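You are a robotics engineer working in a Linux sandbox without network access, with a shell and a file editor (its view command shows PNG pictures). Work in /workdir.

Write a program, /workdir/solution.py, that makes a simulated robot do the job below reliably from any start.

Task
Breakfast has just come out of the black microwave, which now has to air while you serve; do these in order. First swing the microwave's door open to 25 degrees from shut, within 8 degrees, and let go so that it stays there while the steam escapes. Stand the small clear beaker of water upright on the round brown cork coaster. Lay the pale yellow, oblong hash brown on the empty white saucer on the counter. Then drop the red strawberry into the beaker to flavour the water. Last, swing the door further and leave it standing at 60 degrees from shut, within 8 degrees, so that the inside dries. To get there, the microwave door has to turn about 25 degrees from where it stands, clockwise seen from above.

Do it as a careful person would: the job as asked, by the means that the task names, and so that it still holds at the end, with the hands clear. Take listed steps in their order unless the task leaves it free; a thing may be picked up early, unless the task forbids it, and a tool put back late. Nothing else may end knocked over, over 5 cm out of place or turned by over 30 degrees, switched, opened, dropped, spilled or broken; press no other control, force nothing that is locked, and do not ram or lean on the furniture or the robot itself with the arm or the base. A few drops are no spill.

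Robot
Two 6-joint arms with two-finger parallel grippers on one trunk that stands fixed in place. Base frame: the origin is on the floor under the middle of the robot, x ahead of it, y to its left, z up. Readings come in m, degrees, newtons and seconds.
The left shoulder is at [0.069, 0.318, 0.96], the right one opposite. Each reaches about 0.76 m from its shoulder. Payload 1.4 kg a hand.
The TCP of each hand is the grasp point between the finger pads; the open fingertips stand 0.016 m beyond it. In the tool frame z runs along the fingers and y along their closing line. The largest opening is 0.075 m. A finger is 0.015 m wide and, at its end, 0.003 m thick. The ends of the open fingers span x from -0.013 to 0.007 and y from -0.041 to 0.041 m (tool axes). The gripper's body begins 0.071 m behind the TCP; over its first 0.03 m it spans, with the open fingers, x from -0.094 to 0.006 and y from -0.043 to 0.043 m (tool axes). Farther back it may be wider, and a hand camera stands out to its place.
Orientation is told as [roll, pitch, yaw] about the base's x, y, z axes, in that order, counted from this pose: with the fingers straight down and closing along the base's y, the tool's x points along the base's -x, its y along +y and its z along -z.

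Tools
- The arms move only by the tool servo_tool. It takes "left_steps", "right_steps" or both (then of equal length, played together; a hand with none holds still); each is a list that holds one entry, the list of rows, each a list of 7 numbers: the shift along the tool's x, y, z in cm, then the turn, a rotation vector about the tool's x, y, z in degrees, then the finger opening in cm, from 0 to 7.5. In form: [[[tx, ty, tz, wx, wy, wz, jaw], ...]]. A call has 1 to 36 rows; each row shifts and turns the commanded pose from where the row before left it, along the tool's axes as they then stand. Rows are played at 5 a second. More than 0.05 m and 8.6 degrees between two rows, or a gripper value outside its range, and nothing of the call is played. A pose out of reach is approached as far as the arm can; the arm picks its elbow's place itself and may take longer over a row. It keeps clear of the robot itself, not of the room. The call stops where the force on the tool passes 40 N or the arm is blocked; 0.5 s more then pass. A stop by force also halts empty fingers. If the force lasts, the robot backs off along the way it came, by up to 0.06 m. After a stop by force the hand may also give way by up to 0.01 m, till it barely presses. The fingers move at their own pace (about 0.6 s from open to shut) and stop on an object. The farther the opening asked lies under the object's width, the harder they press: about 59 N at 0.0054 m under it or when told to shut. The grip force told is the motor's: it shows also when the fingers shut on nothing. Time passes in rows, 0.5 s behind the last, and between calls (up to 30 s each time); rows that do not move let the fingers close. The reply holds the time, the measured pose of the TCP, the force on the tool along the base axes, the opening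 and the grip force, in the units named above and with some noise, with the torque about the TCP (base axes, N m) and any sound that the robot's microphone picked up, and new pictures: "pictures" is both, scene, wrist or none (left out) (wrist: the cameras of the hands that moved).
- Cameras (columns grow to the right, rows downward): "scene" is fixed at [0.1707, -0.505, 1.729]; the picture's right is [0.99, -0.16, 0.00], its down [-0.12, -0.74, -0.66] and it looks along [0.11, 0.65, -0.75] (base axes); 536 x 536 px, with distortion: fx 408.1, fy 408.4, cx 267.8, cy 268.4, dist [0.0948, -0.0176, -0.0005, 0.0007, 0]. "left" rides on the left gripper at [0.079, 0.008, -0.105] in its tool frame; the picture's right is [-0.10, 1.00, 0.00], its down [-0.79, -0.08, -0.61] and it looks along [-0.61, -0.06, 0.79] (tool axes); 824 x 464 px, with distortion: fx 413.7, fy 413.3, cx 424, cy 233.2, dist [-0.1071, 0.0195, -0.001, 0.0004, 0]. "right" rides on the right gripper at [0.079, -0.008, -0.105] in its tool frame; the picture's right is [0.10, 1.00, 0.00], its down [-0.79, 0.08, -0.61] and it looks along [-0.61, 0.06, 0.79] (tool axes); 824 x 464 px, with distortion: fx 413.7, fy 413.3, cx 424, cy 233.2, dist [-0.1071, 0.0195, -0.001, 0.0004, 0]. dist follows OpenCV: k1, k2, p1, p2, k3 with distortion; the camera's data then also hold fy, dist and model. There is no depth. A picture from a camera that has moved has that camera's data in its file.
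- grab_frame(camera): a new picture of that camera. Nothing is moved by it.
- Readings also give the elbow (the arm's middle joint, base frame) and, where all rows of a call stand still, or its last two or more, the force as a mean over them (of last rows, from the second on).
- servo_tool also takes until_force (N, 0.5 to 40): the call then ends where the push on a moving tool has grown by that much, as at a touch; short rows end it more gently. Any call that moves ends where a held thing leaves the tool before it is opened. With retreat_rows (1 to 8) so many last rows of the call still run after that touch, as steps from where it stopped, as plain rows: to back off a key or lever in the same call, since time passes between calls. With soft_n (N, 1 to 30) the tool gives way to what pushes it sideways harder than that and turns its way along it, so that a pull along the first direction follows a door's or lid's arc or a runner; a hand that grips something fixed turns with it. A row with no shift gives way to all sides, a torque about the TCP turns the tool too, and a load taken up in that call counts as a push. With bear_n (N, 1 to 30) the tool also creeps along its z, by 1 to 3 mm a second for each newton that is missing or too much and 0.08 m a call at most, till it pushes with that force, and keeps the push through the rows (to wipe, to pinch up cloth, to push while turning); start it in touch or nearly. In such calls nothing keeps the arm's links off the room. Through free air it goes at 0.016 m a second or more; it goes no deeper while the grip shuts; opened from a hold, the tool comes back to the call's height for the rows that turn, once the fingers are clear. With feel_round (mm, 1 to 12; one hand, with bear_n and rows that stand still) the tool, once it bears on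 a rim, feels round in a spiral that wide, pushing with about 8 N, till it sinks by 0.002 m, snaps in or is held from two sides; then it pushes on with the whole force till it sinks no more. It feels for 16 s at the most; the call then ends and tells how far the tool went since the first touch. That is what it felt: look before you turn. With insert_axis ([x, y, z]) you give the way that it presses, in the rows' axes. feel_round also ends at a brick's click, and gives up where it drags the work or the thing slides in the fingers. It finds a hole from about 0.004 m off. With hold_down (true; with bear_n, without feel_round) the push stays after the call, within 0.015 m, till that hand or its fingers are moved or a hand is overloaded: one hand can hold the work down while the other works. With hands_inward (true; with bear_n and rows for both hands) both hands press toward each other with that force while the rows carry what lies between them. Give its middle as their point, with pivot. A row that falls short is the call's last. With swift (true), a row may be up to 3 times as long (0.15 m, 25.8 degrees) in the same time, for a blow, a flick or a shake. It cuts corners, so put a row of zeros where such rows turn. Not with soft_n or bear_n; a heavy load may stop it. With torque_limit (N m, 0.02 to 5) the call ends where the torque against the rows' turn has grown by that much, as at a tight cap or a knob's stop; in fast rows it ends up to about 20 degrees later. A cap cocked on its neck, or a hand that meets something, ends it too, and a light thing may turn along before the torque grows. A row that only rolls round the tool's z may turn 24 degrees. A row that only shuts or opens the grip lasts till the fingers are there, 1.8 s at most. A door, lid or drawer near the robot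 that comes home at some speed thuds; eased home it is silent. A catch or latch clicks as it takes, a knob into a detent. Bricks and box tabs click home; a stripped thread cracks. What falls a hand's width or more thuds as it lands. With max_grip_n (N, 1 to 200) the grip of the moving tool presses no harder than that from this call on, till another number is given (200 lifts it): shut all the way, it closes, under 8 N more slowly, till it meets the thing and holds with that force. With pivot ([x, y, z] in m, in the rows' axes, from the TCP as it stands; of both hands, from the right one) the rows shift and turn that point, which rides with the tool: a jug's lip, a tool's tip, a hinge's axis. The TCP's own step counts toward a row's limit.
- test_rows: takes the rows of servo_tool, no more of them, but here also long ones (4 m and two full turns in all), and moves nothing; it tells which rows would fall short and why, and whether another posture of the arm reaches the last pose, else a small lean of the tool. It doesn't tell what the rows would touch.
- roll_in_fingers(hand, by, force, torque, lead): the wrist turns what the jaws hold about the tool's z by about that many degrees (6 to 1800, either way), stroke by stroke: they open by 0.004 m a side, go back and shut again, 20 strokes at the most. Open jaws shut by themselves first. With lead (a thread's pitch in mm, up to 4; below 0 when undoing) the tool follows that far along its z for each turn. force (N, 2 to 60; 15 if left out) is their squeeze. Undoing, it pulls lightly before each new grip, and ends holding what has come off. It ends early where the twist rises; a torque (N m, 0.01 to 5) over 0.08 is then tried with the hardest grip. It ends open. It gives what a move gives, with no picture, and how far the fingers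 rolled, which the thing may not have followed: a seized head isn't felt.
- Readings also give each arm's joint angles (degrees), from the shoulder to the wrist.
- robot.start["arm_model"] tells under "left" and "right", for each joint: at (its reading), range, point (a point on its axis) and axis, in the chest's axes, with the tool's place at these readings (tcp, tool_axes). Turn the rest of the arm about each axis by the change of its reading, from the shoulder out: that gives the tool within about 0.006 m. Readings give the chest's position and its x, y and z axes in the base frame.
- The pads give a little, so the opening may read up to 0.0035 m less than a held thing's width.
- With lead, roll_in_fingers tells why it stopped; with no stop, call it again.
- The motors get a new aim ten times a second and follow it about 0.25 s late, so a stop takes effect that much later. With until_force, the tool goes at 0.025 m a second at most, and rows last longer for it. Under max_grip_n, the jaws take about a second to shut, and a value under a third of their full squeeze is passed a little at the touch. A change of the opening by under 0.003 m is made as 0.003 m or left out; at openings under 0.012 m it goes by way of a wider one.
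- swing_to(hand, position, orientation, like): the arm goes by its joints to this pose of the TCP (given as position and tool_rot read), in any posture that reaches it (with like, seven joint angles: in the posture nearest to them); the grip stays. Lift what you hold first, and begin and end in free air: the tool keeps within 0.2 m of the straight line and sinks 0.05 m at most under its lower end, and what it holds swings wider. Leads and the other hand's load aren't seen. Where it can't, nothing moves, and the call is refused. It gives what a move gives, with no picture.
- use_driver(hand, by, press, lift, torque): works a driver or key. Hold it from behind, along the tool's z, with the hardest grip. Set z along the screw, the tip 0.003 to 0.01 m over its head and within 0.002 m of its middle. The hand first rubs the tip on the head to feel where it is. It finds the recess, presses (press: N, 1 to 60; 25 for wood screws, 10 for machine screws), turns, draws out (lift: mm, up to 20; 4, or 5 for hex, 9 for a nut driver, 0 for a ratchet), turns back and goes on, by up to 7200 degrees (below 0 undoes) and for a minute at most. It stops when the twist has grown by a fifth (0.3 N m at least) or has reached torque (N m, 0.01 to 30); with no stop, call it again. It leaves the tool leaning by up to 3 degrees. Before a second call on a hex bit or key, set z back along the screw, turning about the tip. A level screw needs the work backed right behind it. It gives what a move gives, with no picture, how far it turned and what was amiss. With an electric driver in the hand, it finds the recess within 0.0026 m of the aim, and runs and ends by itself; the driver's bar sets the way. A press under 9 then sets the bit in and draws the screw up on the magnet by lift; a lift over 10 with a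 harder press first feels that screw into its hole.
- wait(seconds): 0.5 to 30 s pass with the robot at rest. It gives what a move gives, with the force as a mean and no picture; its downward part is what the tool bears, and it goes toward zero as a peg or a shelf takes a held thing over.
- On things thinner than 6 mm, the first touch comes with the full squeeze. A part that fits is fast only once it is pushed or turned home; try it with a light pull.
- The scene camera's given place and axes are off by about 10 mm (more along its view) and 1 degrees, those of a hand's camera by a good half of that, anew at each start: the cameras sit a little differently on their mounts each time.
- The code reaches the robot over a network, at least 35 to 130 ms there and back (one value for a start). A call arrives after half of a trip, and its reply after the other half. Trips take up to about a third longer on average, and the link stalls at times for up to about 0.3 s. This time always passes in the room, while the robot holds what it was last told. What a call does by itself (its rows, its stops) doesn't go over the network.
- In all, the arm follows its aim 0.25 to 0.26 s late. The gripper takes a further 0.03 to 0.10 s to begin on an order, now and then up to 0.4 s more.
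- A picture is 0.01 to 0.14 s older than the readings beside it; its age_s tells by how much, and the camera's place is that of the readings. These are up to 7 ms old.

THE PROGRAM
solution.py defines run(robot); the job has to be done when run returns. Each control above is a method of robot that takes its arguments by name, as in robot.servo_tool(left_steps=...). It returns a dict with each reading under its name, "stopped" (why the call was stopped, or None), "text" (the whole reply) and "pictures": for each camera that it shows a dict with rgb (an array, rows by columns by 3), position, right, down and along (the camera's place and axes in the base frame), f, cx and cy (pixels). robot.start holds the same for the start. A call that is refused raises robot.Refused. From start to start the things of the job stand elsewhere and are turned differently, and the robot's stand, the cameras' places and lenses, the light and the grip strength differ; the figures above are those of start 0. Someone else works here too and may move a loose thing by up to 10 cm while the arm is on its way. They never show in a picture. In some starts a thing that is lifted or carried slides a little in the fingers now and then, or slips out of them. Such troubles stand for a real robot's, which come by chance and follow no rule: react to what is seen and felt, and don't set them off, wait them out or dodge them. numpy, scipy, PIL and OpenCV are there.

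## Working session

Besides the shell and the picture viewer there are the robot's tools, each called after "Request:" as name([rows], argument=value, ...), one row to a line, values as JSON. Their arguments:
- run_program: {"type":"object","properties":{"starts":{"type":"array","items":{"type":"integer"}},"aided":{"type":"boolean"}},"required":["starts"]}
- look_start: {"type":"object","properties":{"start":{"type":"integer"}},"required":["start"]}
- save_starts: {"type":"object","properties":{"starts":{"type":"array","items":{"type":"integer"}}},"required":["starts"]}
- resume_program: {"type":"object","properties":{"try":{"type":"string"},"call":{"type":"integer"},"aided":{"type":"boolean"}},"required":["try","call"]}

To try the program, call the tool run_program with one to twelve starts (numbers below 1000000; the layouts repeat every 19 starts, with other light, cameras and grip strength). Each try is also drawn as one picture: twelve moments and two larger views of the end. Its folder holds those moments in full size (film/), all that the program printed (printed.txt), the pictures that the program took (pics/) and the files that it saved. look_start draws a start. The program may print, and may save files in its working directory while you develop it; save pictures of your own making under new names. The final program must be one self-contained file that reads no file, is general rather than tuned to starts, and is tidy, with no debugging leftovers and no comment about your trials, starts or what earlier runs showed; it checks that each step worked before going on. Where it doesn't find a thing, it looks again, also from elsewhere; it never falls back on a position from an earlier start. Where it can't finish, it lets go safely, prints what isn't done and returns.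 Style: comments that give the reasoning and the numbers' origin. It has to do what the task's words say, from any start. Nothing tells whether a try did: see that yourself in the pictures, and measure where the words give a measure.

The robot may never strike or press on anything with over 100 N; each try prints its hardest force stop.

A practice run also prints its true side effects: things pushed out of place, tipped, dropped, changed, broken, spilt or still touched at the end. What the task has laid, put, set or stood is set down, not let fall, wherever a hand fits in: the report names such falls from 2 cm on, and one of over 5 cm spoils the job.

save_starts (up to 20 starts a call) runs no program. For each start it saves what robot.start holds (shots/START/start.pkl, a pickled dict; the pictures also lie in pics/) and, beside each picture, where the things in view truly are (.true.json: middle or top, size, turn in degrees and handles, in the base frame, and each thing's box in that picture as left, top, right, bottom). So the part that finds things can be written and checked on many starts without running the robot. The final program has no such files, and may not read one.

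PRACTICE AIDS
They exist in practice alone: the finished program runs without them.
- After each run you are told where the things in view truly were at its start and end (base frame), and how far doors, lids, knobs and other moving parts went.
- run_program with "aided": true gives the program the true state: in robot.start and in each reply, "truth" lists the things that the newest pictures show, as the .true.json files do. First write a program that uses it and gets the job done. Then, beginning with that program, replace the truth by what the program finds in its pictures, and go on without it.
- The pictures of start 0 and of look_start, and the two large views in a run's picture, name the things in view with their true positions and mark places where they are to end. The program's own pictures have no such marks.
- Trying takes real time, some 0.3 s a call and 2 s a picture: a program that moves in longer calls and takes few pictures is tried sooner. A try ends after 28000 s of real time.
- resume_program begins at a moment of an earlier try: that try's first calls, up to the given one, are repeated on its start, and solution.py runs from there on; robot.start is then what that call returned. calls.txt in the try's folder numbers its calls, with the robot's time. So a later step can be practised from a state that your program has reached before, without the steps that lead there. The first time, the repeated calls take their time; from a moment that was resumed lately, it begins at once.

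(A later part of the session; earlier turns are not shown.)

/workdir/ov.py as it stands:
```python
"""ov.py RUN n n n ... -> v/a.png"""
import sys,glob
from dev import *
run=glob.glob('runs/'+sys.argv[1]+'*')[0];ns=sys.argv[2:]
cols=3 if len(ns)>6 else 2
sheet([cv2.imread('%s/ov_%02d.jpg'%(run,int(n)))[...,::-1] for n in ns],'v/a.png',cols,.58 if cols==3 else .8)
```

```bash
cd /workdir && cat src/f_job.py
```

```text
# ---------------------------------------------------------------------------------- job

@dataclass
class Grip:
    """How a thing is taken and where it goes."""
    pinch: tuple  # the point of the tool that comes to lie over the thing's origin,
    height: float  # this high, or as much higher as keeps the fingertips off the counter
    width: float  # the opening on the thing
    opening: float  # the opening on the way to it
    release: float  # and to let it go
    force: float
    hover: float  # from this far back the fingertips pass over it
    onto: Shape  # what it is put on or in
    rest: float  # the height of its foot over the counter when it is let go
    tips: float  # the least height of the fingertips over that
    above: float  # how much higher it arrives, to clear the rim of its goal
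    # The holds to choose from, the best of each first: the hand's heading from the thing's,
    # a skew added to that, tilt, lean, and a shift along the thing.
    turns: tuple
    skews: tuple
    tilts: tuple
    leans: tuple = (0,)
    shifts: tuple = (0,)


TIP_CLEARANCE = 0.003  # of the fingertips over the counter: twice the error left after looking
GRIPS = {
    # Held well above its centre of mass, the beaker hangs upright by itself.
    BEAKER: Grip(pinch=(0, 0, 0), height=0.056, width=0.059, opening=WIDE_OPEN, release=WIDE_OPEN, force=15, hover=0.075,
                 onto=COASTER, rest=COASTER.height, tips=0, above=0.02,
                 turns=tuple(range(0, 360, 12)), skews=(0,), tilts=(30, 20, 10, 40, 48)),
    # Soft food keeps a dent from 7 N on. Both are taken across, where they are widest.
    HASH_BROWN: Grip(pinch=(0, 0, 0.010), height=0.008, width=0.054, opening=0.068, release=0.063, force=3.0, hover=0.036,
                     onto=SAUCER, rest=IN_SAUCER, tips=0, above=0.025,
                     turns=(0, 180), skews=(0, 8, -8, 16, -16),
                     tilts=(10, 0, 5, 15, 20, 25, 30, 38, 46, -5, -10, -20),
                     leans=(0, 6, -6), shifts=(0, 0.01, -0.01)),
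    # Fingertips that open inside the beaker would wedge in it, so they stay above its rim.
    STRAWBERRY: Grip(pinch=(-0.002, 0, 0.006), height=0.0155, width=0.032, opening=0.055, release=0.041, force=3.0,
                     hover=0.045, onto=BEAKER, rest=COASTER.height + BEAKER.height, tips=0.011, above=0.016,
                     turns=(0, 180), skews=(0, 12, -12, 24, -24, 36, -36),
                     tilts=(10, 0, 20, 30, 40, 48, -10), leans=(0, 10, -10, 18, -18)),
}

# Poses (x, y, z, heading, tilt) in front of the counter and 0.2 m above it. From the first
# ones the cameras see the whole worktop and the microwave; at the others an arm waits.
SURVEY = {"left": ((0.24, 0.42, 1.05, 25, 33), (0.25, 0.36, 1.05, 12, 28), (0.25, 0.32, 1.04, 0, 16),
                   (0.28, 0.20, 1.05, -10, 14), (0.28, 0.05, 1.05, -30, 16)),
          "right": ((0.28, -0.15, 1.05, 20, 14), (0.28, 0.0, 1.05, 30, 20), (0.28, -0.02, 1.04, 0, 22))}
PARKING = {"left": ((0.24, 0.31, 1.04, 0, 18), (0.24, 0.25, 1.05, -15, 18)),
           "right": ((0.24, -0.26, 1.04, 10, 18), (0.24, -0.21, 1.05, 20, 18))}
HANDLE_OPENING, HANDLE_FORCE = 0.042, 40  # the catch may take up to 40 N
HANDLE_RELEASE = 0.027  # a finger that opened farther might nudge the door behind the bar
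# From this height the fingers clear the beaker, wherever it may have been put.
SEARCH_HEIGHT = 0.125
ATTEMPTS = 6


def listed(poses):
    return [(np.array(pose[:3]), hand_axes(*pose[3:])) for pose in poses]


def tips_above(pose, opening, height):
    """The tool poses, raised if need be to keep the fingertips at this height."""
    corners = block([-0.005, -opening / 2, 0.016], [0.007, opening / 2, 0.016])
    lowest = pose[0][..., 2] + (pose[1][..., 2, :] @ corners.T).min(axis=-1)
    return pose[0] + np.multiply.outer(np.maximum(height - lowest, 0), UP), pose[1]


def cheapest(cost, count):
    """Indices of the count lowest finite costs."""
    order = np.argsort(cost)[:count]
    return order[np.isfinite(cost[order])]


class Job:
    def __init__(self, robot):
        self.world = Map()
        self.room = Room(self.world)
        self.left, self.right = self.hands = [Hand(robot, name, self.room) for name in ("left", "right")]
        self.left.other, self.right.other = self.right, self.left
        self.tried = []  # the tool poses of the holds begun in the present step

    def repetition(self, poses):
        """A cost that makes a second attempt differ from the first, if another hold is as good."""
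        return sum(1.5 * np.exp(-(way_length(tried, poses) / 0.04) ** 2) for tried in self.tried)

    # -------------------------------------------------------------------------- looking

    def look(self, hand, shot=None):
        """Takes a picture and updates the map and the pose of what the hand holds."""
        read, picture, gap = shot or hand.photograph()
        view = self.world.open_view(hand.side, read, hand.mount, picture, gap)
        if hand.load:
            self.check_load(hand, view)
        self.world.take_in(view)
        if self.room.clutter and not hand.load and len(view.sightings) > 1:
            self.room.clutter.carve(view)
        return view

    def survey(self):
        """Finds the cameras' mounts, the things, the microwave and the clutter."""
        for hand in self.hands:
            hand.set_jaw(WIDE_OPEN)
            hand.move(raised(hand.pose, max(0.97 - hand.pose[0][2], 0)), step=TRAVEL)
        self.park(self.right)
        views = []
        for hand in self.hands:
            shots = []
            for pose in listed(SURVEY[hand.name]):
                hand.travel([pose])
                shots.append(hand.photograph())
            for pose in listed(PARKING[hand.name]) + listed(SURVEY[hand.name]):
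                if hand.find_mount(shots):
                    break
                hand.travel([(pose[0] + [0.04, 0, 0], pose[1])])  # more counter behind the tips
                shots.append(hand.photograph())
            views += [self.look(hand, shot) for shot in shots]
            self.park(hand)
        # The early pictures carve the clutter with what is known of the arms' errors by now.
        self.room.clutter = Clutter(self.world)
        state = self.world.state.copy()
        for slots in self.world.arm_slots.values():
            state[slots[-6:]] = 0
        for view in views:
            view.camera = view.camera_at(state)
            self.room.clutter.carve(view)
        return True

    def park(self, hand):
        spots = listed(PARKING[hand.name])
        if min(way_length(hand.pose, spot) for spot in spots) > 0.03:
            hand.travel(spots)

    def nearest_hand(self, point):
        return min(self.hands, key=lambda hand: norm((hand.pose[0] - point)[:2]) - 0.5 * hand.side * point[1])

    def viewpoints(self, hand, point, tilts):
        """Reachable poses, the best first, that point the fingers at the point from afar."""
        heading, tilt, distance = grid(range(-100, 101, 20), tilts, (0.13, 0.16, 0.2))
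        axes = hand_axes(heading, tilt)
        position = point - distance[:, None] * axes[..., 2]
        cost = hand.strain(position, axes) + 3 * way_length(hand.pose, (position, axes))
        return [(position[index], axes[index]) for index in cheapest(cost, 60)]

    def inspect(self, hand, point, found, tilts=(5, 20, 35), views=3):
        """Looks at the point from different sides till found(view) holds."""
        self.park(hand.other)
        poses = self.viewpoints(hand, point, tilts)
        for _ in range(views):
            if not poses:
                break
            taken = poses[hand.travel(poses[:6])]
            if found(self.look(hand)):
                return True
            poses = [pose for pose in poses if norm(turn_between(pose[1], taken[1])) > 0.55]
        return False

    def find(self, thing):
        """Makes sure that the map holds the thing, searching the worktop if it doesn't."""
        if thing.known or thing.held:
            return
        for hand in self.hands:
            hand.rise(SEARCH_HEIGHT)
        last = self.world.place(thing.shape)
        if last[:2].any() and self.inspect(self.nearest_hand(last), last, lambda view: thing.known):
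            return
        for hand in self.hands:
            self.park(hand.other)
            for shift, swing in ((0, 0), (0.04, 12)):  # the fingers hide other parts the second time
                for position, axes in listed(SURVEY[hand.name]):
                    try:
                        hand.travel([(position + [shift, 0, 0], about_z(swing) @ axes)])
                    except Trouble:
                        continue
                    self.look(hand)
                    if thing.known:
                        return
        raise Trouble(f"the {thing.name} is nowhere to be seen")

    # ------------------------------------------------------------------------- the door

    def handle_poses(self, angle, aside, tilt, height):
        """Tool poses on the handle; aside is 0 when facing the door, 90 from its free edge."""
        hinge, _ = self.world.pose(OVEN)
        heading = self.world.heading(self.world.oven) - angle
        position = hinge + about_z(heading) @ HANDLE_AT + np.multiply.outer(height, UP)
        return position, hand_axes(heading + aside, tilt)

    def door_plans(self, hand, target):
        """Ways to hold the handle from the door's angle to the target, the best first."""
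        aside, slide, tilt, height = grid(range(-20, 111, 10), range(-30, 31, 15),
                                          (55, 65, 75, 85), (0.14, 0.17, 0.195))
        # The round bar lets the hand slide about it, but the less the better.
        cost = (slide / 30) ** 2 + ((tilt - 80) / 40) ** 2
        start = self.world.door_angle
        if start < 5:  # the catch is pulled open best from straight in front
            cost += (aside / 50) ** 2
        cost += self.repetition(self.handle_poses(np.full(len(cost), start), aside, tilt, height))
        for share, back in ((0, 0), (1, 0), (0.5, 0), (0, 0.06), (1, 0.05)):
            live = np.isfinite(cost)
            angle = start + share * (target - start)
            poses = self.handle_poses(np.full(live.sum(), angle), (aside + share * slide)[live],
                                      tilt[live], height[live])
            cost[live] += 0.4 * hand.strain(*backed_off(poses, back), gap=HANDLE_OPENING,
                                            without=[HANDLE], door_angles=angle)
        return [(aside[i], slide[i], tilt[i], height[i]) for i in cheapest(cost, 8)]

    def see_door(self, hand):
        oven = self.world.oven
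        self.find(oven)
        if not oven.fresh:
            position, axes = self.world.pose(HANDLE)
            if not self.inspect(hand, position + axes @ HANDLE_AT + 0.14 * UP,
                                lambda view: oven.fresh, tilts=(45, 60, 75)):
                self.world.doubt_door(self.world.door_angle, 15)
                raise Trouble("the door's handle is not where it should be")

    def pull_door(self, hand, target):
        world = self.world
        plans = self.door_plans(hand, target)
        if not plans:  # no one hold lasts all the way; the next attempt goes on from half way
            target = (world.door_angle + target) / 2
            plans = self.door_plans(hand, target)
        self.park(hand.other)
        hand.set_jaw(WIDE_OPEN)
        aside, slide, tilt, height = plans[hand.travel(
            [backed_off(self.handle_poses(world.door_angle, plan[0], *plan[2:]), 0.06) for plan in plans])]
        self.tried.append(self.handle_poses(world.door_angle, aside, tilt, height))
        self.look(hand)
        if not world.oven.fresh:
            # While it is shut, the oven can be searched for afresh.
            world.oven.known = world.door_doubt() > 0
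            hand.move(backed_off(hand.pose, 0.05))
            raise Trouble("the door's handle is not in front of the hand")
        hand.set_jaw(HANDLE_OPENING)
        start = world.door_angle
        on_handle = self.handle_poses(start, aside, tilt, height)
        hand.move(backed_off(on_handle, 0.025))
        hand.settle(0.002)
        try:
            hand.move(on_handle, until_force=TOUCH_FORCE)
            hand.set_jaw(0, max_grip_n=HANDLE_FORCE)
            if not 0.008 < hand.gap < 0.02:
                raise Trouble("the fingers missed the door's handle")
            shares = np.linspace(0, 1, int(abs(target - start) / 1.2) + 3)
            shares = 0.5 - 0.5 * np.cos(np.pi * shares)
            arc = self.handle_poses(start + shares * (target - start), aside + shares * slide,
                                    np.full(len(shares), tilt), np.full(len(shares), height))
            hand.play(*world.read_pose(hand.side, *arc))
        finally:
            # The door stands where the hand is now, unless the bar slipped out on the way.
            hinge, axes = world.pose(OVEN)
            reach = (hand.pose[0] - hinge) @ axes
            angle = np.degrees(np.arctan2(-reach[0], -reach[1]) - np.arctan2(-HANDLE_AT[0], -HANDLE_AT[1]))
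            world.doubt_door(max(angle, 0), 2 if hand.gap > 0.008 else 15)
            hand.set_jaw(HANDLE_RELEASE if hand.jaw == 0 else hand.jaw)
            hand.move(backed_off(hand.pose, 0.05))
            hand.set_jaw(WIDE_OPEN)
        self.look(hand)

    def swing_door(self, target):
        """One attempt; True once the door is seen to stand within 4 of the 8 degrees allowed."""
        hand = self.left
        self.find(self.world.oven)
        if abs(self.world.door_angle - target) > 4:
            self.pull_door(hand, target)
        self.see_door(hand)
        return abs(self.world.door_angle - target) <= 4

    # ------------------------------------------------------------------ the loose things

    def grasp_poses(self, shape, turns, skews, tilts, leans, shifts):
        grip = GRIPS[shape]
        place, turned = self.world.pose(shape)
        axes = hand_axes(heading_of(turned) + turns + skews, tilts, leans)
        position = place + np.multiply.outer(shifts, turned[:, 0]) + grip.height * UP - axes @ grip.pinch
        return tips_above((position, axes), grip.opening, place[2] + TIP_CLEARANCE)

    def load_after(self, shape, plan, pose):
        """How the thing lies in fingers that shut at the pose: centred and square to them."""
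        turns, _, tilts, _, _ = plan
        position = (self.world.place(shape) - pose[0]) @ pose[1] * [1, 0, 1]
        return shape, position, hand_axes(turns, tilts).T

    def goal_of(self, shape):
        """Where the thing's foot is to be when it is let go."""
        grip = GRIPS[shape]
        return self.world.place(grip.onto) * [1, 1, 0] + (self.world.level + grip.rest) * UP

    @staticmethod
    def release_poses(load, goal, turns, pitches):
        """Tool poses that have the load level and centred at the goal, turned and pitched."""
        shape, position, axes = load
< truncated lines 295-305 >
...g, pitches = grid(range(-140, 141, 10), (0, -15, 15, -30, 30) if rolled else (0,))
        turns = heading_of(now @ load[2]) + swing
        poses = self.release_poses(load, goal, turns, pitches)
        cost = 0.5 * (swing / 60) ** 2 + 0.3 * (pitches / 15) ** 2
        around = dict(gap=grip.release, without=[shape, *self.under(goal)])
        cost += hand.strain(*poses, load=load_spheres(*load), **around)
        for pose in (raised(poses, grip.above), backed_off(poses, grip.hover)):
            cost += 0.3 * hand.strain(*pose, load=np.zeros((0, 4)), **around)
        return turns, pitches, cost

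    def grasp_plans(self, shape):
        """Pairs of a hand and a hold that allows a good release too, the best first."""
        grip, plans = GRIPS[shape], []
        holds = np.array(grid(grip.turns, grip.skews, grip.tilts, grip.leans, grip.shifts))
        _, skews, tilts, leans, shifts = holds
        poses = self.grasp_poses(shape, *holds)
        around = dict(gap=grip.opening, without=[shape, *self.under(self.world.place(shape))])
        for hand in self.hands:
            # The farthest skew, lean and shift each cost about as much as 0.015 less clearance.
            cost = ((tilts - grip.tilts[0]) / 30) ** 2 + 4 * ramp(-hand.side * self.world.place(shape)[1], 0, 0.4)
            cost += self.repetition(poses)
            for values, weight in ((skews, 16 if shape is HASH_BROWN else 2.5), (leans, 1.5), (shifts, 1.0)):
                cost += weight * (values / max(abs(values).max(), 1e-9)) ** 2
            for weight, pose in ((1, poses), (0.3, raised(poses, 0.02)), (0.3, backed_off(poses, grip.hover))):
                live = np.isfinite(cost)
                cost[live] += weight * hand.strain(pose[0][live], pose[1][live], **around)
            for index in cheapest(cost, 30):
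                pose = poses[0][index], poses[1][index]
                load = self.load_after(shape, holds[:, index], pose)
                total = cost[index] + self.release_plans(hand, load, self.goal_of(shape), pose[1])[2].min()
                if np.isfinite(total):
                    plans.append((total, hand, holds[:, index]))
        return [plan[1:] for plan in sorted(plans, key=lambda plan: plan[0])]

    def under(self, point):
        """The things that the point lies on or in."""
        return [thing.shape for thing in self.world.standing()
                if point[2] > self.world.level + 0.002
                and norm((point - self.world.place(thing.shape))[:2]) < thing.shape.radius]

    def pick_up(self, shape):
        """Takes the thing and returns the hand; looks twice on the way, for it may be moved."""
        world, grip, thing = self.world, GRIPS[shape], self.world.things[shape]
        for hand in self.hands:  # the plans count on the idle arm being out of the way
            if hand.pose[0][1] * hand.side < 0.2:
                self.park(hand)
        plans = self.grasp_plans(shape)
        if not plans:  # more pictures carve away more of what seems to be in the way
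            self.inspect(self.nearest_hand(world.place(shape)), world.place(shape), lambda view: False)
            raise Trouble(f"no hand can take the {shape.name}")
        hand = plans[0][0]
        plans = [hold for taker, hold in plans if taker is hand][:6]
        self.park(hand.other)

        plan = plans[hand.travel([backed_off(self.grasp_poses(shape, *plan), grip.hover) for plan in plans])]
        hand.set_jaw(grip.opening)
        planned = grasp = self.grasp_poses(shape, *plan)
        self.tried.append(grasp)
        try:
            for back, allowed in ((grip.hover / 2, 0.012), (0, 0.005), (0, 0.004)):
                self.look(hand)
                if not (thing.fresh if allowed > 0.004 else thing.known):
                    raise Trouble(f"the {shape.name} is not in front of the hand")
                planned, grasp = grasp, self.grasp_poses(shape, *plan)
                if norm(grasp[0] - planned[0]) > allowed or norm(turn_between(grasp[1], planned[1])) > 0.2:
                    raise Trouble(f"the {shape.name} has been moved")
                goal = backed_off(grasp, back)
                hand.move(goal, until_force=TOUCH_FORCE)
                hand.settle()
            load = self.load_after(shape, plan, hand.pose)
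            hand.grasp(grip.width, grip.force)
            if not grip.width - 0.009 < hand.gap < grip.width + 0.012:
                raise Trouble(f"the fingers did not close on the {shape.name}")
        except Trouble:
            hand.set_jaw(grip.opening)
            depth = (planned[0] - hand.pose[0]) @ hand.pose[1][:, 2]
            hand.move(backed_off(hand.pose, max(grip.hover - depth, 0)))
            hand.set_jaw(WIDE_OPEN)
            raise
        hand.load = load
        thing.held = True
        return hand

    def check_load(self, hand, view):
        """Measures how the load lies in the fingers, and hides it from the map."""
        shape, position, axes = hand.load
        tcp, tool = hand.pose
        # It can slide along the pads and swing about the closing line. Water stays level.
        swing, start = (0.01, np.eye(3)) if shape is BEAKER else (0.15, tool @ axes)
        # A small outline says little about the distance, so the food is held to the shorter
        # way that it can slide: the berry sinks, the flat hash brown moves along.
        along, sinking = {BEAKER: (0.004, 0.005), HASH_BROWN: (0.004, 0.0015), STRAWBERRY: (0.0007, 0.005)}[shape]
        spread = np.array([along, 0.001, sinking, 0.01, swing, swing])
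        forward = np.cross(tool[:, 1], UP) / norm(tool[:2, 1])
        frame = np.stack([forward, tool[:, 1], np.cross(forward, tool[:, 1])], axis=-1)
        fits = [Sighting(view, shape, tcp + tool @ position, start, spread, frame=frame, reach=reach,
                         by_colour=shape is not BEAKER) for reach in (10, 24)]
        view.held = best = max(fits, key=lambda sighting: sighting.merit)
        if best.convincing(0.25, 0.55):
            hand.load = shape, (best.position - tcp) @ tool, axes if shape is BEAKER else tool.T @ best.axes
        outline = view.cover(shape.points @ (tool @ hand.load[2]).T + tcp + tool @ hand.load[1])
        view.free = view.free * (1 - cv2.dilate(outline, np.ones((7, 7))))

    def holds(self, hand):
        return hand.gap > GRIPS[hand.load[0]].width - 0.012

    def look_with_load(self, hand):
        if self.holds(hand):
            self.look(hand)
        if not self.holds(hand):
            raise Trouble(f"the {hand.load[0].name} slipped out of the fingers")

    def unload(self, hand, spread):
        """Enters the load in the map where it is now, or under there."""
        shape, position, axes = hand.load
        tcp, tool = hand.pose
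        thing, place = self.world.things[shape], tcp + tool @ position
        self.world.put(thing, place, heading_of(tool @ axes), spread)
        thing.lift, thing.fresh, hand.load = self.world.lift_at(shape, place), False, None

    def let_go(self, hand, release):
        """Lowers the load to the release pose, opens and draws back."""
        grip = GRIPS[hand.load[0]]
        hand.move(raised(release, 0.008))
        hand.settle()
        # 3 mm too low, which the soft joints take up, so that it rests before it is let go.
        hand.move(raised(release, -0.003), step=0.004)
        self.unload(hand, 0.008)
        hand.set_jaw(grip.release)
        hand.sag = np.zeros(6)
        hand.move(backed_off(release, grip.hover))
        hand.set_jaw(WIDE_OPEN)
        if hand.gap < WIDE_OPEN - 0.005:  # the fingers are wedged in the beaker: put it back
            hand.move(raised(release, -0.003), step=0.004)
            hand.set_jaw(0.015)
            hand.move(raised(release, grip.hover))
            hand.set_jaw(WIDE_OPEN)

    def carry(self, hand, goal):
        """Brings the load over the goal, and returns its turn and pitch there."""
        turns, pitches, cost = self.release_plans(hand, hand.load, goal, hand.pose[1])
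        plans = [(turns[index], pitches[index]) for index in cheapest(cost, 6)]
        above = GRIPS[hand.load[0]].above
        plan = plans[hand.travel([raised(self.release_poses(hand.load, goal, *plan), above)
                                  for plan in plans])]
        hand.settle(0.003)
        self.look_with_load(hand)
        return plan

    def look_around(self, hand, thing):
        """Looks for the thing past the load, which is kept level, from farther back."""
        position, axes = hand.pose
        behind = axes @ [1, 0, -1] * [1, 1, 0]  # the camera's side
        behind /= norm(behind)
        for back, swing in ((0.05, 25), (0.05, -25), (0.11, 25), (0.11, -25)):
            turned = about_z(swing)
            goal = position + back * turned @ behind + 0.02 * UP, turned @ axes
            if np.isfinite(hand.strain(goal[0][None], goal[1][None])[0]) and hand.route(goal):
                hand.travel([goal])
                self.look_with_load(hand)
                if thing.fresh:
                    return
        raise Trouble(f"the {thing.name} is not to be seen past the {hand.load[0].name}")

    def set_down(self, hand):
        """Carries the load to its goal, makes sure that this is still there, and lets go."""
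        shape = hand.load[0]
        onto = self.world.things[GRIPS[shape].onto]
        hand.move(raised(hand.pose, 0.025))
        hand.settle(0.004)
        self.look_with_load(hand)
        just_seen = False  # from beside it, for the load may hide it from straight above
        for _ in range(4):
            if onto.known:
                plan = self.carry(hand, self.goal_of(shape))
                release = self.release_poses(hand.load, self.goal_of(shape), *plan)
            if not (onto.fresh or onto.known and just_seen):
                self.look_around(hand, onto)
                just_seen = True
            elif norm((release[0] - hand.pose[0])[:2]) < 0.012 and release[0][2] < hand.pose[0][2] - 0.008:
                return self.let_go(hand, release)
        raise Trouble(f"the {onto.name} is not under the hand")

    def put_aside(self, hand, origin):
        """Sets the load down where it was taken from or, if that is no longer free, nearby."""
        world, shape = self.world, hand.load[0]
        x, y = grid(np.arange(0.34, 0.5, 0.02), np.arange(-0.2, 0.3, 0.02))
        spots = np.stack([x, y, world.level + 0 * x], axis=-1)
        spots = spots[self.room.distance(spots + 0.003 * UP, [], world.door_angle)[0] > shape.radius + 0.02]
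        for spot in [origin, *spots[np.argsort(norm(spots - origin))[:6]]]:
            try:
                plan = self.carry(hand, spot)
                return self.let_go(hand, self.release_poses(hand.load, spot, *plan))
            except Trouble:
                if not hand.load or not self.holds(hand):
                    return

    def recover(self, hand, origin):
        """After trouble with a load: empties the hand and looks where the thing is now."""
        thing = self.world.things[hand.load[0]]
        hand.set_jaw(0)  # shuts on nothing if the load is gone
        if self.holds(hand):
            self.put_aside(hand, origin)
        if hand.load and not self.holds(hand):
            self.unload(hand, 0.02)
            hand.rise(SEARCH_HEIGHT)
            hand.set_jaw(WIDE_OPEN)
        if not hand.load:
            self.confirm(hand, thing)

    def confirm(self, hand, thing):
        """Looks at a thing that has left the fingers till it is seen, wherever that is."""
        world = self.world
        place = world.place(thing.shape)
        found = lambda view: thing.fresh
        if thing.shape is STRAWBERRY:  # it lies in the beaker, or else has to be found anew
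            thing.known = False

            def found(view):
                thing.held = not thing.fresh and world.in_beaker(view)
                return thing.fresh or thing.held
        if not found(self.look(hand)) and not self.inspect(hand, place, found):
            thing.known = False

    def at_goal(self, shape):
        world, thing = self.world, self.world.things[shape]
        if shape is STRAWBERRY:
            return thing.held
        # The beaker's foot is wholly on the coaster up to 0.021 from the middle.
        return thing.known and norm((world.place(shape) - self.goal_of(shape))[:2]) < 0.018

    def serve(self, shape):
        """One attempt; True once the thing is seen at its goal."""
        for thing in self.world.things.values():
            self.find(thing)
        if self.at_goal(shape):
            return True
        origin = self.world.place(shape)
        hand = self.pick_up(shape)
        try:
            self.set_down(hand)
        except Trouble:
            if hand.load:
                self.recover(hand, origin)
            raise
        self.confirm(hand, self.world.things[shape])
        return self.at_goal(shape)

    # ------------------------------------------------------------------------ the whole

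    def put_back(self):
        """Serves again what has since been seen away from its goal."""
        return all(self.serve(shape) for shape in (BEAKER, HASH_BROWN)
                   if self.world.things[shape].known and not self.at_goal(shape))

    def attempt(self, step):
        self.tried = []
        for _ in range(ATTEMPTS):
            try:
                if step():
                    return True
            except Trouble as trouble:
                print("Trouble:", trouble)
                if any(hand.load for hand in self.hands):
                    return False
        return False

    def finish(self):
        """Leaves the hands open and clear of everything."""
        for hand in self.hands:
            try:
                if hand.load:  # no planned way was left, so it is lowered till it rests
                    tcp, tool = hand.pose
                    foot = (tcp + tool @ hand.load[1])[2] - self.world.level
                    try:
                        hand.move(raised(hand.pose, -foot), step=0.004, until_force=TOUCH_FORCE)
                    finally:
                        self.unload(hand, 0.02)
                        hand.set_jaw(WIDE_OPEN)
                hand.rise(SEARCH_HEIGHT)
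            except Trouble as trouble:
                print("Trouble:", trouble)


def run(robot):
    job = Job(robot)
    steps = [("the look round", job.survey),
             ("the door at 25 degrees", lambda: job.swing_door(25)),
             ("the beaker on the coaster", lambda: job.serve(BEAKER)),
             ("the hash brown on the saucer", lambda: job.serve(HASH_BROWN)),
             ("the strawberry in the beaker", lambda: job.put_back() and job.serve(STRAWBERRY)),
             ("the door at 60 degrees", lambda: job.put_back() and job.swing_door(60))]
    for index, (name, step) in enumerate(steps):
        if not job.attempt(step):
            print("Not done:", ", ".join(name for name, _ in steps[index:]))
            break
    job.finish()
```

```bash
cd /workdir && awk '/LOOK 25 /,/LOOK 34 /' runs/010_start6/log.txt | cut -c1-260; python ov.py 010_start6 27 30 31 32 33 34 || cat ov.py
```

```text
LOOK 25 l lev 0.8487 door 23.4 stra v1.0 s0.91 f0.8 x7[1, 1]|  
 #110 t197.6 l n3 jaw5.5 [ 0.5305 -0.0216  0.8727] err [-7.1  7.9 -1.4] 1.4 F [1.3, 2.1, 6.7] gap 0.054 0.2 {'until_force': 22.0}  
 #111 t198.4 l n1 jaw5.5 [ 0.5304 -0.0219  0.8728] err [-7.2  7.6 -1.3] 1.4 F [4.0, 1.2, 8.1] gap 0.054 0.0   
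 #112 t199.2 l n1 jaw5.5 [ 0.5302 -0.022   0.8728] err [-7.4  7.5 -1.3] 1.3 F [0.9, 3.3, 7.6] gap 0.054 0.1   
 #113 t199.9 l n1 jaw5.5 [ 0.53   -0.0221  0.8729] err [-7.6  7.4 -1.2] 1.3 F [-1.7, 5.5, 6.4] gap 0.054 0.0   
 #114 t200.7 l n1 jaw5.5 [ 0.53   -0.0223  0.873 ] err [-7.6  7.2 -1.1] 1.2 F [3.9, 2.1, 7.8] gap 0.054 0.0   
 #115 t202.8 l n2 jaw4.4 [ 0.5282 -0.0234  0.8725] err [-9.4  6.1 -1.6] 1.3 F [-7.5, 7.6, 5.6] gap 0.0443 0.5   
JAW 0 left true [ 0.5334 -0.0187  0.8677] h-67 t29 lean-1 z-level 0.0190
 #116 t206.2 l n10 jaw0.0 [ 0.5282 -0.0323  0.8728] err [-9.4 -2.8 -1.3] 0.8 F [-7.5, 5.4, 4.1] gap 0.0317 2.7 {'max_grip_n': 3.0}  
 #117 t208.8 l n10 jaw0.0 [ 0.5282 -0.0324  0.8728] err [-9.4 -2.9 -1.3] 0.8 F [-5.9, 5.8, 4.0] gap 0.0317 2.7 {'max_grip_n': 3.0}  
>> set_down 
 #118 t210.5 l n6 jaw0.0 [ 0.5203 -0.0379  0.8752] err [ -8.   -5.6 -22.6] 1.0 F [2.6, 0.2, -1.4] gap 0.0317 2.6   
 #119 t211.3 l n1 jaw0.0 [ 0.5193 -0.0328  0.878 ] err [ -9.   -0.5 -19.8] 1.6 F [-7.5, 3.6, -1.3] gap 0.0317 2.2   
 #120 t212.1 l n1 jaw0.0 [ 0.521  -0.0289  0.8748] err [ -7.3   3.4 -23. ] 1.8 F [-12.9, 7.2, -3.1] gap 0.0317 2.2   
 #121 t212.9 l n1 jaw0.0 [ 0.5222 -0.0293  0.8754] err [ -6.1   3.  -22.4] 1.6 F [2.8, -1.1, 0.8] gap 0.0317 2.7   
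 #122 t213.8 l n1 jaw0.0 [ 0.5223 -0.0289  0.8753] err [ -6.    3.4 -22.5] 1.6 F [-0.3, -0.9, -1.2] gap 0.0317 2.5   
 #123 t214.6 l n1 jaw0.0 [ 0.5224 -0.0289  0.8753] err [ -5.9   3.4 -22.5] 1.6 F [0.5, -0.4, 0.2] gap 0.0317 2.1   
LOOK 26 l lev 0.8487 door 23.4   HELD strawberry [-3.3 -0.3 24. ] rot [  2.   1. 111.] v0.6 s0.71 true [array([-1., -2., -1.])]
 #124 t221.1 l n23 jaw0.0 [0.4097 0.0748 0.9651] err [ -4.4   0.6 -18.9] 1.6 F [4.8, -2.6, 1.2] gap 0.0317 2.3   
 #125 t221.8 l n1 jaw0.0 [0.4095 0.0755 0.9668] err [ -4.6   1.3 -17.2] 1.5 F [2.1, -1.7, 0.1] gap 0.0317 2.8   
 #126 t222.6 l n1 jaw0.0 [0.41   0.0763 0.9677] err [ -4.1   2.1 -16.3] 1.4 F [0.3, -0.3, -2.3] gap 0.0317 2.7   
 #127 t223.4 l n1 jaw0.0 [0.4102 0.0763 0.9686] err [ -3.9   2.1 -15.4] 1.2 F [0.2, -0.4, -1.8] gap 0.0317 2.8   
 #128 t224.1 l n1 jaw0.0 [0.4099 0.076  0.9699] err [ -4.2   1.8 -14.1] 1.1 F [1.6, -0.3, -1.5] gap 0.0317 2.4   
 #129 t224.9 l n1 jaw0.0 [0.4099 0.076  0.9699] err [ -4.2   1.8 -14.1] 1.1 F [1.6, -1.4, -0.9] gap 0.0317 2.6   
LOOK 27 l lev 0.8490 door 23.3 coas v0.4 s1.00 f1.0 x3[1, 0]| beak v1.0 s0.98 f-0.2 x2[3, -3]|  HELD strawberry [-3.5 -0.  24.3] rot [ -0.   1. 109.] v0.6 s0.83 true [array([1., 2., 1.])]
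 #130 t226.5 l n3 jaw0.0 [0.4087 0.0786 0.9723] err [ -4.1   2.  -12.1] 0.5 F [-2.4, 0.4, -0.8] gap 0.0317 2.1   
 #131 t227.3 l n1 jaw0.0 [0.4091 0.079  0.9704] err [ -3.7   2.4 -14. ] 0.9 F [-4.5, 2.0, -2.2] gap 0.0317 2.4   
 #132 t228.1 l n1 jaw0.0 [0.4089 0.0781 0.9706] err [ -3.9   1.5 -13.8] 0.9 F [-0.9, 0.9, -0.7] gap 0.0317 2.9   
 #133 t228.8 l n1 jaw0.0 [0.409  0.0787 0.9702] err [ -3.8   2.1 -14.2] 1.0 F [-1.2, 0.7, 0.4] gap 0.0317 2.7   
 #134 t229.6 l n1 jaw0.0 [0.4092 0.0788 0.9702] err [ -3.6   2.2 -14.2] 0.9 F [-2.1, 1.3, 0.0] gap 0.0317 2.3   
 #135 t230.4 l n1 jaw0.0 [0.4092 0.0788 0.9702] err [ -3.6   2.2 -14.2] 0.9 F [-1.9, 0.7, -0.7] gap 0.0317 2.4   
LOOK 28 l lev 0.8490 door 23.3 coas v0.4 s1.00 f1.0 x1[1, 0]| beak v1.0 s0.98 f-0.2 x1[3, -3]|  HELD strawberry [-3.5 -0.1 24.4] rot [  1.   0. 108.] v0.6 s0.85 true [array([1., 1., 1.])]
 #136 t232.1 l n3 jaw0.0 [0.4096 0.0795 0.9707] err [ -3.1   2.1 -13.5] 0.8 F [1.2, -0.5, 0.5] gap 0.0317 2.8   
 #137 t232.8 l n1 jaw0.0 [0.4093 0.0796 0.9704] err [ -3.4   2.2 -13.8] 0.9 F [-2.4, 1.3, -0.8] gap 0.0317 2.6   
 #138 t233.7 l n1 jaw0.0 [0.409  0.0793 0.9702] err [ -3.7   1.9 -14. ] 0.9 F [-1.1, 0.7, 0.1] gap 0.0317 2.3   
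 #139 t234.4 l n1 jaw0.0 [0.4091 0.0794 0.9705] err [ -3.6   2.  -13.7] 0.9 F [-1.5, -0.7, -0.3] gap 0.0317 2.4   
 #140 t235.2 l n1 jaw0.0 [0.4085 0.0786 0.9702] err [ -4.2   1.2 -14. ] 1.1 F [-1.9, 0.6, -1.6] gap 0.0317 2.8   
 #141 t236.0 l n1 jaw0.0 [0.4085 0.0786 0.9702] err [ -4.2   1.2 -14. ] 1.1 F [-2.4, 0.8, 0.2] gap 0.0317 2.6   
LOOK 29 l lev 0.8492 door 23.3 coas v0.4 s0.96 f1.0 x1[1, 0]| beak v1.0 s0.98 f-0.2 x2[2, -2]|  HELD strawberry [-3.7 -0.1 24.4] rot [  0.   1. 107.] v0.6 s0.88 true [array([0., 2., 1.])]
 #142 t237.6 l n3 jaw0.0 [0.4078 0.0793 0.9691] err [ -4.5   0.9 -15.3] 1.3 F [0.0, 0.2, 1.3] gap 0.0317 2.5   
 #143 t238.3 l n1 jaw0.0 [0.4083 0.0802 0.969 ] err [ -4.    1.8 -15.4] 1.1 F [0.1, 0.3, -0.3] gap 0.0317 2.8   
 #144 t239.1 l n1 jaw0.0 [0.4088 0.0811 0.969 ] err [ -3.5   2.7 -15.4] 1.1 F [-5.4, 1.1, -2.8] gap 0.0317 2.6   
 #145 t239.9 l n1 jaw0.0 [0.4077 0.0798 0.9693] err [ -4.6   1.4 -15.1] 1.2 F [0.8, -0.3, -1.1] gap 0.0317 2.7   
 #146 t240.6 l n1 jaw0.0 [0.4086 0.0809 0.9694] err [ -3.7   2.5 -15. ] 1.1 F [0.7, -1.4, -1.3] gap 0.0317 2.3   
 #147 t241.4 l n1 jaw0.0 [0.4086 0.081  0.9693] err [ -3.7   2.6 -15.1] 1.1 F [0.9, -0.3, -0.6] gap 0.0317 2.8   
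LOOK 30 l lev 0.8493 door 23.2 coas v0.4 s1.00 f1.0 x1[2, 1]| beak v1.0 s0.97 f-0.3 x0[2, -2]|  HELD strawberry [-3.4 -0.2 24.4] rot [  2.  -1. 108.] v0.6 s0.85 true [array([0., 2., 2.])]
!! set_down the beaker is not under the hand
>> recover 
JAW 0 left true [0.4136 0.0829 0.9639] h-67 t27 lean-1 z-level 0.1146
 #148 t242.8 l n2 jaw0.0 [0.4086 0.081  0.9694] err [ -3.7   2.6 -15. ] 1.1 F [0.9, -0.9, -1.2] gap 0.0317 2.6   
>> put_aside 
 #149 t248.2 l n22 jaw0.0 [ 0.5266 -0.0078  0.8834] err [ -5.6   4.2 -14.5] 0.8 F [-8.2, 5.6, -1.3] gap 0.0317 2.3   
 #150 t249.0 l n1 jaw0.0 [ 0.5264 -0.0086  0.8811] err [ -5.8   3.4 -16.8] 1.0 F [0.4, 0.3, 0.3] gap 0.0317 2.1   
 #151 t249.8 l n1 jaw0.0 [ 0.5263 -0.0087  0.8809] err [ -5.9   3.3 -17. ] 1.0 F [-0.3, 0.6, 0.9] gap 0.0317 3.0   
 #152 t250.5 l n1 jaw0.0 [ 0.5258 -0.0085  0.8788] err [ -6.4   3.5 -19.1] 1.2 F [-6.1, 4.0, 0.7] gap 0.0317 2.6   
 #153 t251.3 l n1 jaw0.0 [ 0.5257 -0.0085  0.8783] err [ -6.5   3.5 -19.6] 1.5 F [-7.3, 3.3, -2.6] gap 0.0317 2.8   
 #154 t252.0 l n1 jaw0.0 [ 0.5258 -0.0085  0.8784] err [ -6.4   3.5 -19.5] 1.5 F [-7.1, 3.2, -2.1] gap 0.0317 2.6   
LOOK 31 l lev 0.8493 door 23.2   HELD strawberry [-3.1 -0.3 24.1] rot [  3.  -0. 109.] v0.6 s0.80 true [array([-0.,  1., -0.])]
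>> let_go 
 #155 t253.6 l n4 jaw0.0 [ 0.5287 -0.0082  0.8747] err [ -3.8   3.3 -15.4] 1.0 F [7.2, -4.2, 3.0] gap 0.0317 2.3   
 #156 t254.4 l n1 jaw0.0 [ 0.5275 -0.0101  0.8741] err [ -5.    1.4 -16. ] 1.0 F [1.8, -0.4, 1.7] gap 0.0317 2.8   
 #157 t255.1 l n1 jaw0.0 [ 0.5283 -0.0091  0.874 ] err [ -4.2   2.4 -16.1] 1.0 F [5.6, -3.1, 2.7] gap 0.0317 2.3   
 #158 t255.9 l n1 jaw0.0 [ 0.5279 -0.0096  0.8738] err [ -4.6   1.9 -16.3] 1.0 F [0.9, -0.6, 1.4] gap 0.0317 2.2   
 #159 t256.6 l n1 jaw0.0 [ 0.5283 -0.0088  0.8738] err [ -4.2   2.7 -16.3] 1.0 F [1.3, -1.1, 1.3] gap 0.0317 2.1   
 #160 t258.2 l n5 jaw0.0 [ 0.5286 -0.0087  0.8729] err [-3.8  2.8 -6.2] 0.8 F [1.6, 1.3, 7.3] gap 0.0317 2.1   
JAW 0.041 left true [ 0.5342 -0.0061  0.8679] h-69 t30 lean-1 z-level 0.0187
 #161 t259.4 l n2 jaw4.1 [ 0.527  -0.0093  0.8732] err [-5.4  2.2 -5.9] 1.2 F [2.4, -1.1, 6.4] gap 0.0403 0.0   
 #162 t261.5 l n8 jaw4.1 [0.5177 0.0116 0.9016] err [ -6.9   1.3 -19.1] 0.6 F [11.2, -5.5, 0.8] gap 0.0407 0.1   
 #163 t262.7 l n2 jaw7.5 [0.5177 0.012  0.9012] err [ -6.9   1.7 -19.5] 0.7 F [1.7, -1.9, -1.6] gap 0.0748 0.2   
>> confirm 
 #164 t263.5 l n1 jaw7.5 [0.5177 0.012  0.9013] err [ -6.9   1.7 -19.4] 0.7 F [2.6, -0.9, -1.1] gap 0.0748 0.1   
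LOOK 32 l lev 0.8493 door 23.2 stra v1.0 s0.98 f0.9 x0[3, 1]|  
>> pick_up strawberry
 #165 t272.1 l n32 jaw7.5 [0.2392 0.3124 1.0277] err [ -4.6   1.4 -15.1] 0.3 F [0.0, -1.9, -1.7] gap 0.0748 0.1   
 #166 t278.1 r n16 jaw7.5 [ 0.5308 -0.0453  0.9075] err [-0.2  1.4  1.2] 0.2 F [-9.3, -3.9, -2.5] gap 0.075 0.0   
 #167 t280.1 r n2 jaw5.5 [ 0.5317 -0.0449  0.9076] err [0.7 1.8 1.3] 0.2 F [-1.1, 0.1, 0.7] gap 0.0552 0.0   
 #168 t280.9 r n1 jaw5.5 [ 0.5316 -0.0449  0.9076] err [0.6 1.8 1.3] 0.2 F [-1.3, -0.4, 0.4] gap 0.0552 0.0   
LOOK 33 r lev 0.8492 door 23.3 coas v0.7 s0.79 f0.7 x5[2, 0]| stra v1.0 s1.00 f1.0 x1[2, -2]| LOST ['beaker'] 
 #169 t282.5 r n2 jaw5.5 [ 0.5316 -0.0448  0.9075] err [0.6 1.9 1.2] 0.2 F [-2.3, -1.1, 0.1] gap 0.0552 0.0   
 #170 t283.6 r n3 jaw5.5 [ 0.532  -0.0445  0.9088] err [0.4 0.4 1.1] 0.0 F [-6.0, -3.7, -0.9] gap 0.0552 0.0   
 #171 t285.2 r n2 jaw7.5 [ 0.532  -0.0451  0.909 ] err [ 0.4 -0.2  1.3] 0.1 F [0.4, -0.1, 0.5] gap 0.075 0.2   
!! pick_up the strawberry has been moved
 #172 t287.4 r n8 jaw7.5 [ 0.5019 -0.0422  0.9708] err [ 1.3  0.9 -1.6] 0.3 F [3.9, 0.7, 0.3] gap 0.075 0.1   
>> inspect 
 #173 t289.2 r n6 jaw7.5 [ 0.4066 -0.0268  0.98  ] err [-0.3  1.  -3.1] 0.4 F [8.1, 4.0, 2.6] gap 0.075 0.1   
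 #174 t290.0 r n1 jaw7.5 [ 0.4066 -0.0268  0.9798] err [-0.3  1.  -3.3] 0.5 F [4.1, 1.8, 2.5] gap 0.075 0.0   
LOOK 34 r lev 0.8490 door 24.1 coas v1.0 s0.73 f0.6 x1[2, 0]| sauc v0.5 s0.90 f0.5 x5[0, -3]| hash v1.0 s0.94 f0.8 x1[0, 1]| stra v0.5 s0.77 f0.9 x7[2, 1]| door v0.4 s1.00 f0.7 x1| LOST ['beaker'] 
```

```bash
cd /workdir && cat src/e_hand.py
```

```text
# ------------------------------------------------------------------------------- motion

WIDE_OPEN = 0.075
# Step lengths for one row (0.2 s); a row turns 1 degree for each 4 mm of these.
TRAVEL, CARRY, CREEP = 0.028, 0.014, 0.008
TURN_LENGTH = 0.004
LONGEST_ROW = 0.034  # 8.5 degrees, just within the servo's limit
# Room kept on the way, where the arm trails its command and cuts corners.
TRAVEL_CLEARANCE = 0.022
# The joints' friction shows as up to about 15 N, so only more than that is a touch.
TOUCH_FORCE = 22.0
# Friction stops each joint about this many degrees short of its aim, whichever way it goes.
JOINT_DRAG = np.array([0.22, 0.42, 0.36, 0.38, 0.34, 0.32])


def way_length(start, end):
    return np.maximum(norm(end[0] - start[0]),
                      TURN_LENGTH * np.degrees(norm(turn_between(start[1], end[1]))))


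class Hand:
    """One arm. Its methods take true poses and turn them into readings with the map."""

    def __init__(self, robot, name, room):
        self.robot, self.name, self.room, self.world = robot, name, room, room.world
        self.side = 1 if name == "left" else -1
        self.other = None
        self.note(robot.start)
        self.start_afresh()
        self.jaw = self.gap
        self.mount = None  # the camera's position and axes in the tool
        self.load = None  # the held shape, and its position and axes in the tool
        self.random = np.random.default_rng(0)

    def start_afresh(self):
        """At the start and after a stop, the servo's aim is taken to be where the tool is."""
        self.wanted = self.read  # what the tool should read after the rows so far
        self.aim = self.read  # where these rows have put the servo's aim, to get it there
        self.drift = np.zeros(6)  # the way (-1 to 1) that each joint has last been going
        self.sag = np.zeros(6)  # degrees by which the aim has to lead, apart from friction

    def note(self, reply):
        angles = reply[self.name + "_tool_rot"]
        self.read = (np.array(reply[self.name + "_position"], float),
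                     Rotation.from_euler("xyz", angles, degrees=True).as_matrix() @ FINGERS_DOWN)
        self.gap = float(np.clip(reply[self.name + "_finger_gap"], 0, WIDE_OPEN))

    @property
    def pose(self):
        return self.world.true_pose(self.side, *self.read)

    def load_spheres(self):
        return load_spheres(*self.load) if self.load else np.zeros((0, 4))

    def spheres(self):
        position, axes = self.pose
        return arm_spheres(self.side, position[None], axes[None], self.gap, self.load_spheres())

    def joints(self, position, axes):
        return joints_for(self.side, *self.world.read_pose(self.side, position, axes))

    # ------------------------------------------------------------------------- the servo

    def send(self, rows, **options):
        """Plays rows of shifts (cm) and turns with the present opening."""
        rows = [[*map(float, row), 100 * float(self.jaw)] for row in rows]
        try:
            reply = self.robot.servo_tool(**{self.name + "_steps": [rows]}, **options)
        except self.robot.Refused as refusal:
            self.start_afresh()
            raise Trouble(f"the {self.name} arm refused a move: {refusal}")
        self.note(reply)
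        self.other.note(reply)
        if reply["stopped"]:
            self.start_afresh()
        return reply

    def play(self, positions, axes, **options):
        """Goes through these read poses, one a row; raises Trouble if the robot stops."""
        before = joints_for(self.side, self.wanted[0][None], self.wanted[1][None])
        joints = joints_for(self.side, positions, axes)
        self.wanted = positions[-1], axes[-1]
        for row, change in enumerate(np.diff(joints, axis=0, prepend=before)):
            self.drift = np.clip(self.drift + change / JOINT_DRAG, -1, 1)
            joints[row] += JOINT_DRAG * self.drift + self.sag
        chain, rows = Chain(self.side, joints), []
        for aim in zip(chain.tcp, chain.axes):
            parts = int(way_length(self.aim, aim) / LONGEST_ROW) + 1
            for position, turned in zip(*straight(self.aim, aim, np.arange(1, parts + 1) / parts)):
                back = self.aim[1].T
                rows.append([*(100 * back @ (position - self.aim[0])),
                             *np.degrees(back @ turn_between(self.aim[1], turned))])
                self.aim = position, turned
        for first in range(0, len(rows), 36):
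            stopped = self.send(rows[first:first + 36], **options)["stopped"]
            if stopped:
                raise Trouble(f"the {self.name} arm was stopped: {stopped}")

    def move(self, *waypoints, step=CREEP, **options):
        """Goes straight from each waypoint to the next, easing in and out over two rows."""
        start = self.world.true_pose(self.side, *self.wanted)
        legs = []
        for goal in waypoints:
            count = int(np.ceil(way_length(start, goal) / step)) + 2
            speeds = np.minimum(np.minimum(np.arange(1, count + 1), np.arange(count, 0, -1)), 3)
            legs.append(straight(start, goal, np.cumsum(speeds) / speeds.sum()))
            start = goal
        self.play(*self.world.read_pose(self.side, *joined(legs)), **options)

    def settle(self, within=0.0015):
        """Leads the soft joints on till the tool reads what it should; for free air only."""
        for _ in range(4):
            if way_length(self.read, self.wanted) < within * 1.5 and norm(self.read[0] - self.wanted[0]) < within:
                return
            wanted, read = joints_for(self.side, *map(np.array, zip(self.wanted, self.read)))
            missing = wanted - read
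            self.drift = np.clip(self.drift + 1.5 * missing / JOINT_DRAG, -1, 1)
            # No load here bends a joint by 1.5 degrees: more than that would mean a touch.
            self.sag = np.clip(self.sag + 0.6 * missing, -1.5, 1.5)
            self.play(self.wanted[0][None], self.wanted[1][None])

    def set_jaw(self, opening, rows=2, **options):
        """Opens or shuts the fingers, and waits till they are at rest."""
        self.jaw = opening
        for _ in range(4):
            before = self.gap
            self.send(np.zeros((rows, 6)), **options)
            if abs(self.gap - before) < 0.0006 or abs(self.gap - opening) < 0.0015:
                return

    def grasp(self, width, force):
        """Shuts the fingers on a thing of about this width, no harder than with this force.

        Under a few newtons they close at only 0.014 m a second, and a touch that comes after the
        call's last row is much too hard. So they start from nearby, with two seconds to spare.
        """
        if self.gap > width + 0.018:
            self.set_jaw(width + 0.012)
        self.set_jaw(0, rows=10, max_grip_n=force)

    def photograph(self):
        """The read pose, the picture and the opening; the still row lets the hand come to rest."""
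        picture = self.send(np.zeros((1, 6)), pictures="wrist")["pictures"][self.name]
        return self.read, picture, self.gap

    def find_mount(self, shots):
        """Corrects the camera's given place on the hand by where it sees the fingertips."""
        (position, axes), picture, gap = shots[0]
        given = (axes.T @ (picture["position"] - position),
                 axes.T @ np.stack([picture[key] for key in ("right", "down", "along")], axis=-1))
        self.mount = given
        found = [View(picture, gap).fingertips(given) for _, picture, gap in shots]
        found = [pixels for pixels in found if pixels is not None]
        if not found:
            return False
        tips = (FINGERTIP + [0, gap / 2, 0]) * [[1, -1, 1], [1, 1, 1]]
        view = View(picture, gap)

        def mount(change):  # in units of the mount's stated error, 5 mm and 0.6 degrees
            return given[0] + 0.005 * change[3:], turn(0.01 * change[:3]) @ given[1]

        def misfit(change):
            off = view.project(tips, mount(change)) - np.median(found, axis=0)
            return np.concatenate([off.ravel() / 0.5, change])

        self.mount = mount(least_squares(misfit, np.zeros(6)).x)
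        return True

    # ---------------------------------------------------------------------------- paths

    def strain(self, position, axes, **surroundings):
        """A cost for each pose, infinite if it is out of reach or in something."""
        room = joint_room(self.joints(position, axes))
        cost = np.full(len(position), np.inf)
        reached = room > 0
        if np.ndim(surroundings.get("door_angles")):
            surroundings["door_angles"] = surroundings["door_angles"][reached]
        if reached.any():
            clearance = self.room.clearance(self, position[reached], axes[reached], **surroundings)
            cost[reached] = (2 * ramp(room[reached], 14, 0) ** 2
                             + 10 * ((0.03 - np.minimum(clearance, 0.03)) / 0.03) ** 3
                             + np.where(clearance < -0.003, np.inf, 0))
        return cost

    def squeeze(self, waypoints):
        """By how much (m) the way falls short of the room wanted: at worst, and summed up."""
        legs = [straight(start, end, np.linspace(0, 1, 2 + int(way_length(start, end) / 0.008)))
                for start, end in zip(waypoints, waypoints[1:])]
        position, axes = joined(legs)
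        joints = self.joints(position, axes)
        room = joint_room(joints)
        # A degree beyond a joint's limit, or of a sudden swing of a joint, counts as 0.01 m.
        overreach = 0.01 * (np.maximum(min(room[0], 0) - 0.3 - room, 0)
                            + np.maximum(abs(np.gradient(joints, axis=0)).max(axis=1) - 12, 0))
        clearance = self.room.clearance(self, position, axes)
        # Close to an end, the way need not be much freer than that end itself.
        gone = np.append(0, np.cumsum(way_length((position[:-1], axes[:-1]), (position[1:], axes[1:]))))
        wanted = np.minimum(clearance[0] + 0.1 * gone, clearance[-1] + 0.1 * (gone[-1] - gone))
        wanted = np.minimum(wanted - 0.003, TRAVEL_CLEARANCE)
        short = np.maximum(wanted - clearance, 0) + overreach
        # Half of the room wanted is the least that will do.
        return (short - np.maximum(wanted, 0.004) / 2).max(), short.sum()

    def route(self, goal):
        """The waypoints of a free way to the goal, the simplest first; None if there is none."""
        start = self.pose
        options = [[]]
        for rise in (0, 0.015, 0.03, 0.05, 0.08, 0.12):
            top = max(start[0][2], goal[0][2]) + rise
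            up, over = raised(start, top - start[0][2]), raised(goal, top - goal[0][2])
            options += [[up], [over], [up, over]]
        if not self.load:
            options += [[backed_off(start, back), backed_off(goal, on)]
                        for back in (0, 0.05, 0.1) for on in (0, 0.05, 0.1)]
        tried = []
        for vias in options:
            tried.append((*self.squeeze([start, *vias, goal]), vias))
            if tried[-1][1] == 0:
                return [via for via in vias if min(way_length(via, start), way_length(via, goal)) > 0.001] + [goal]
        # Otherwise three waypoints are moved about at random, and what frees the way is kept.
        # Water may only be turned about the vertical.
        tipping = 0 if self.load and self.load[0] is BEAKER else 0.6
        lowest = min(start[0][2], goal[0][2])
        vias = list(zip(*straight(start, goal, [0.2, 0.5, 0.8])))
        best = (*self.squeeze([start, *vias, goal]), vias)
        for _ in range(700):
            size = self.random.choice([0.005, 0.015, 0.04])
            shift = self.random.normal(0, size, 3)
            turned = turn(self.random.normal(0, size * 6, 3) * [tipping, tipping, 1])
            chosen = self.random.random(3) < 0.5
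            vias = [(np.maximum(via[0] + shift, [-1, -1, lowest]), turned @ via[1]) if moved else via
                    for via, moved in zip(best[2], chosen)]
            best = min(best, (*self.squeeze([start, *vias, goal]), vias), key=lambda way: way[1])
            if best[1] == 0:
                break
        worst, _, vias = min(tried + [best], key=lambda way: way[0])
        return vias + [goal] if worst <= 0 else None

    def rise(self, height):
        """Goes up to this height over the counter, and back if need be, as far as is free."""
        start = self.pose
        missing = self.world.level + height - start[0][2]
        if missing < 0.005:
            return
        back = -start[0] * [1, 1, 0] / norm(start[0][:2])
        for share in (1, 0.6, 0.3):
            for slope in (0, 0.5, 1):
                goal = start[0] + share * missing * (UP + slope * back), start[1]
                if self.squeeze([start, goal])[0] <= 0:
                    return self.move(goal, step=CARRY)

    def travel(self, goals):
        """Goes to the first of the goals to which there is a way, and returns its index."""
        for index, goal in enumerate(goals):
            waypoints = self.route(goal)
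            if waypoints:
                self.move(*waypoints, step=CARRY if self.load else TRAVEL)
                return index
        raise Trouble(f"there is no free way for the {self.name} arm")
```

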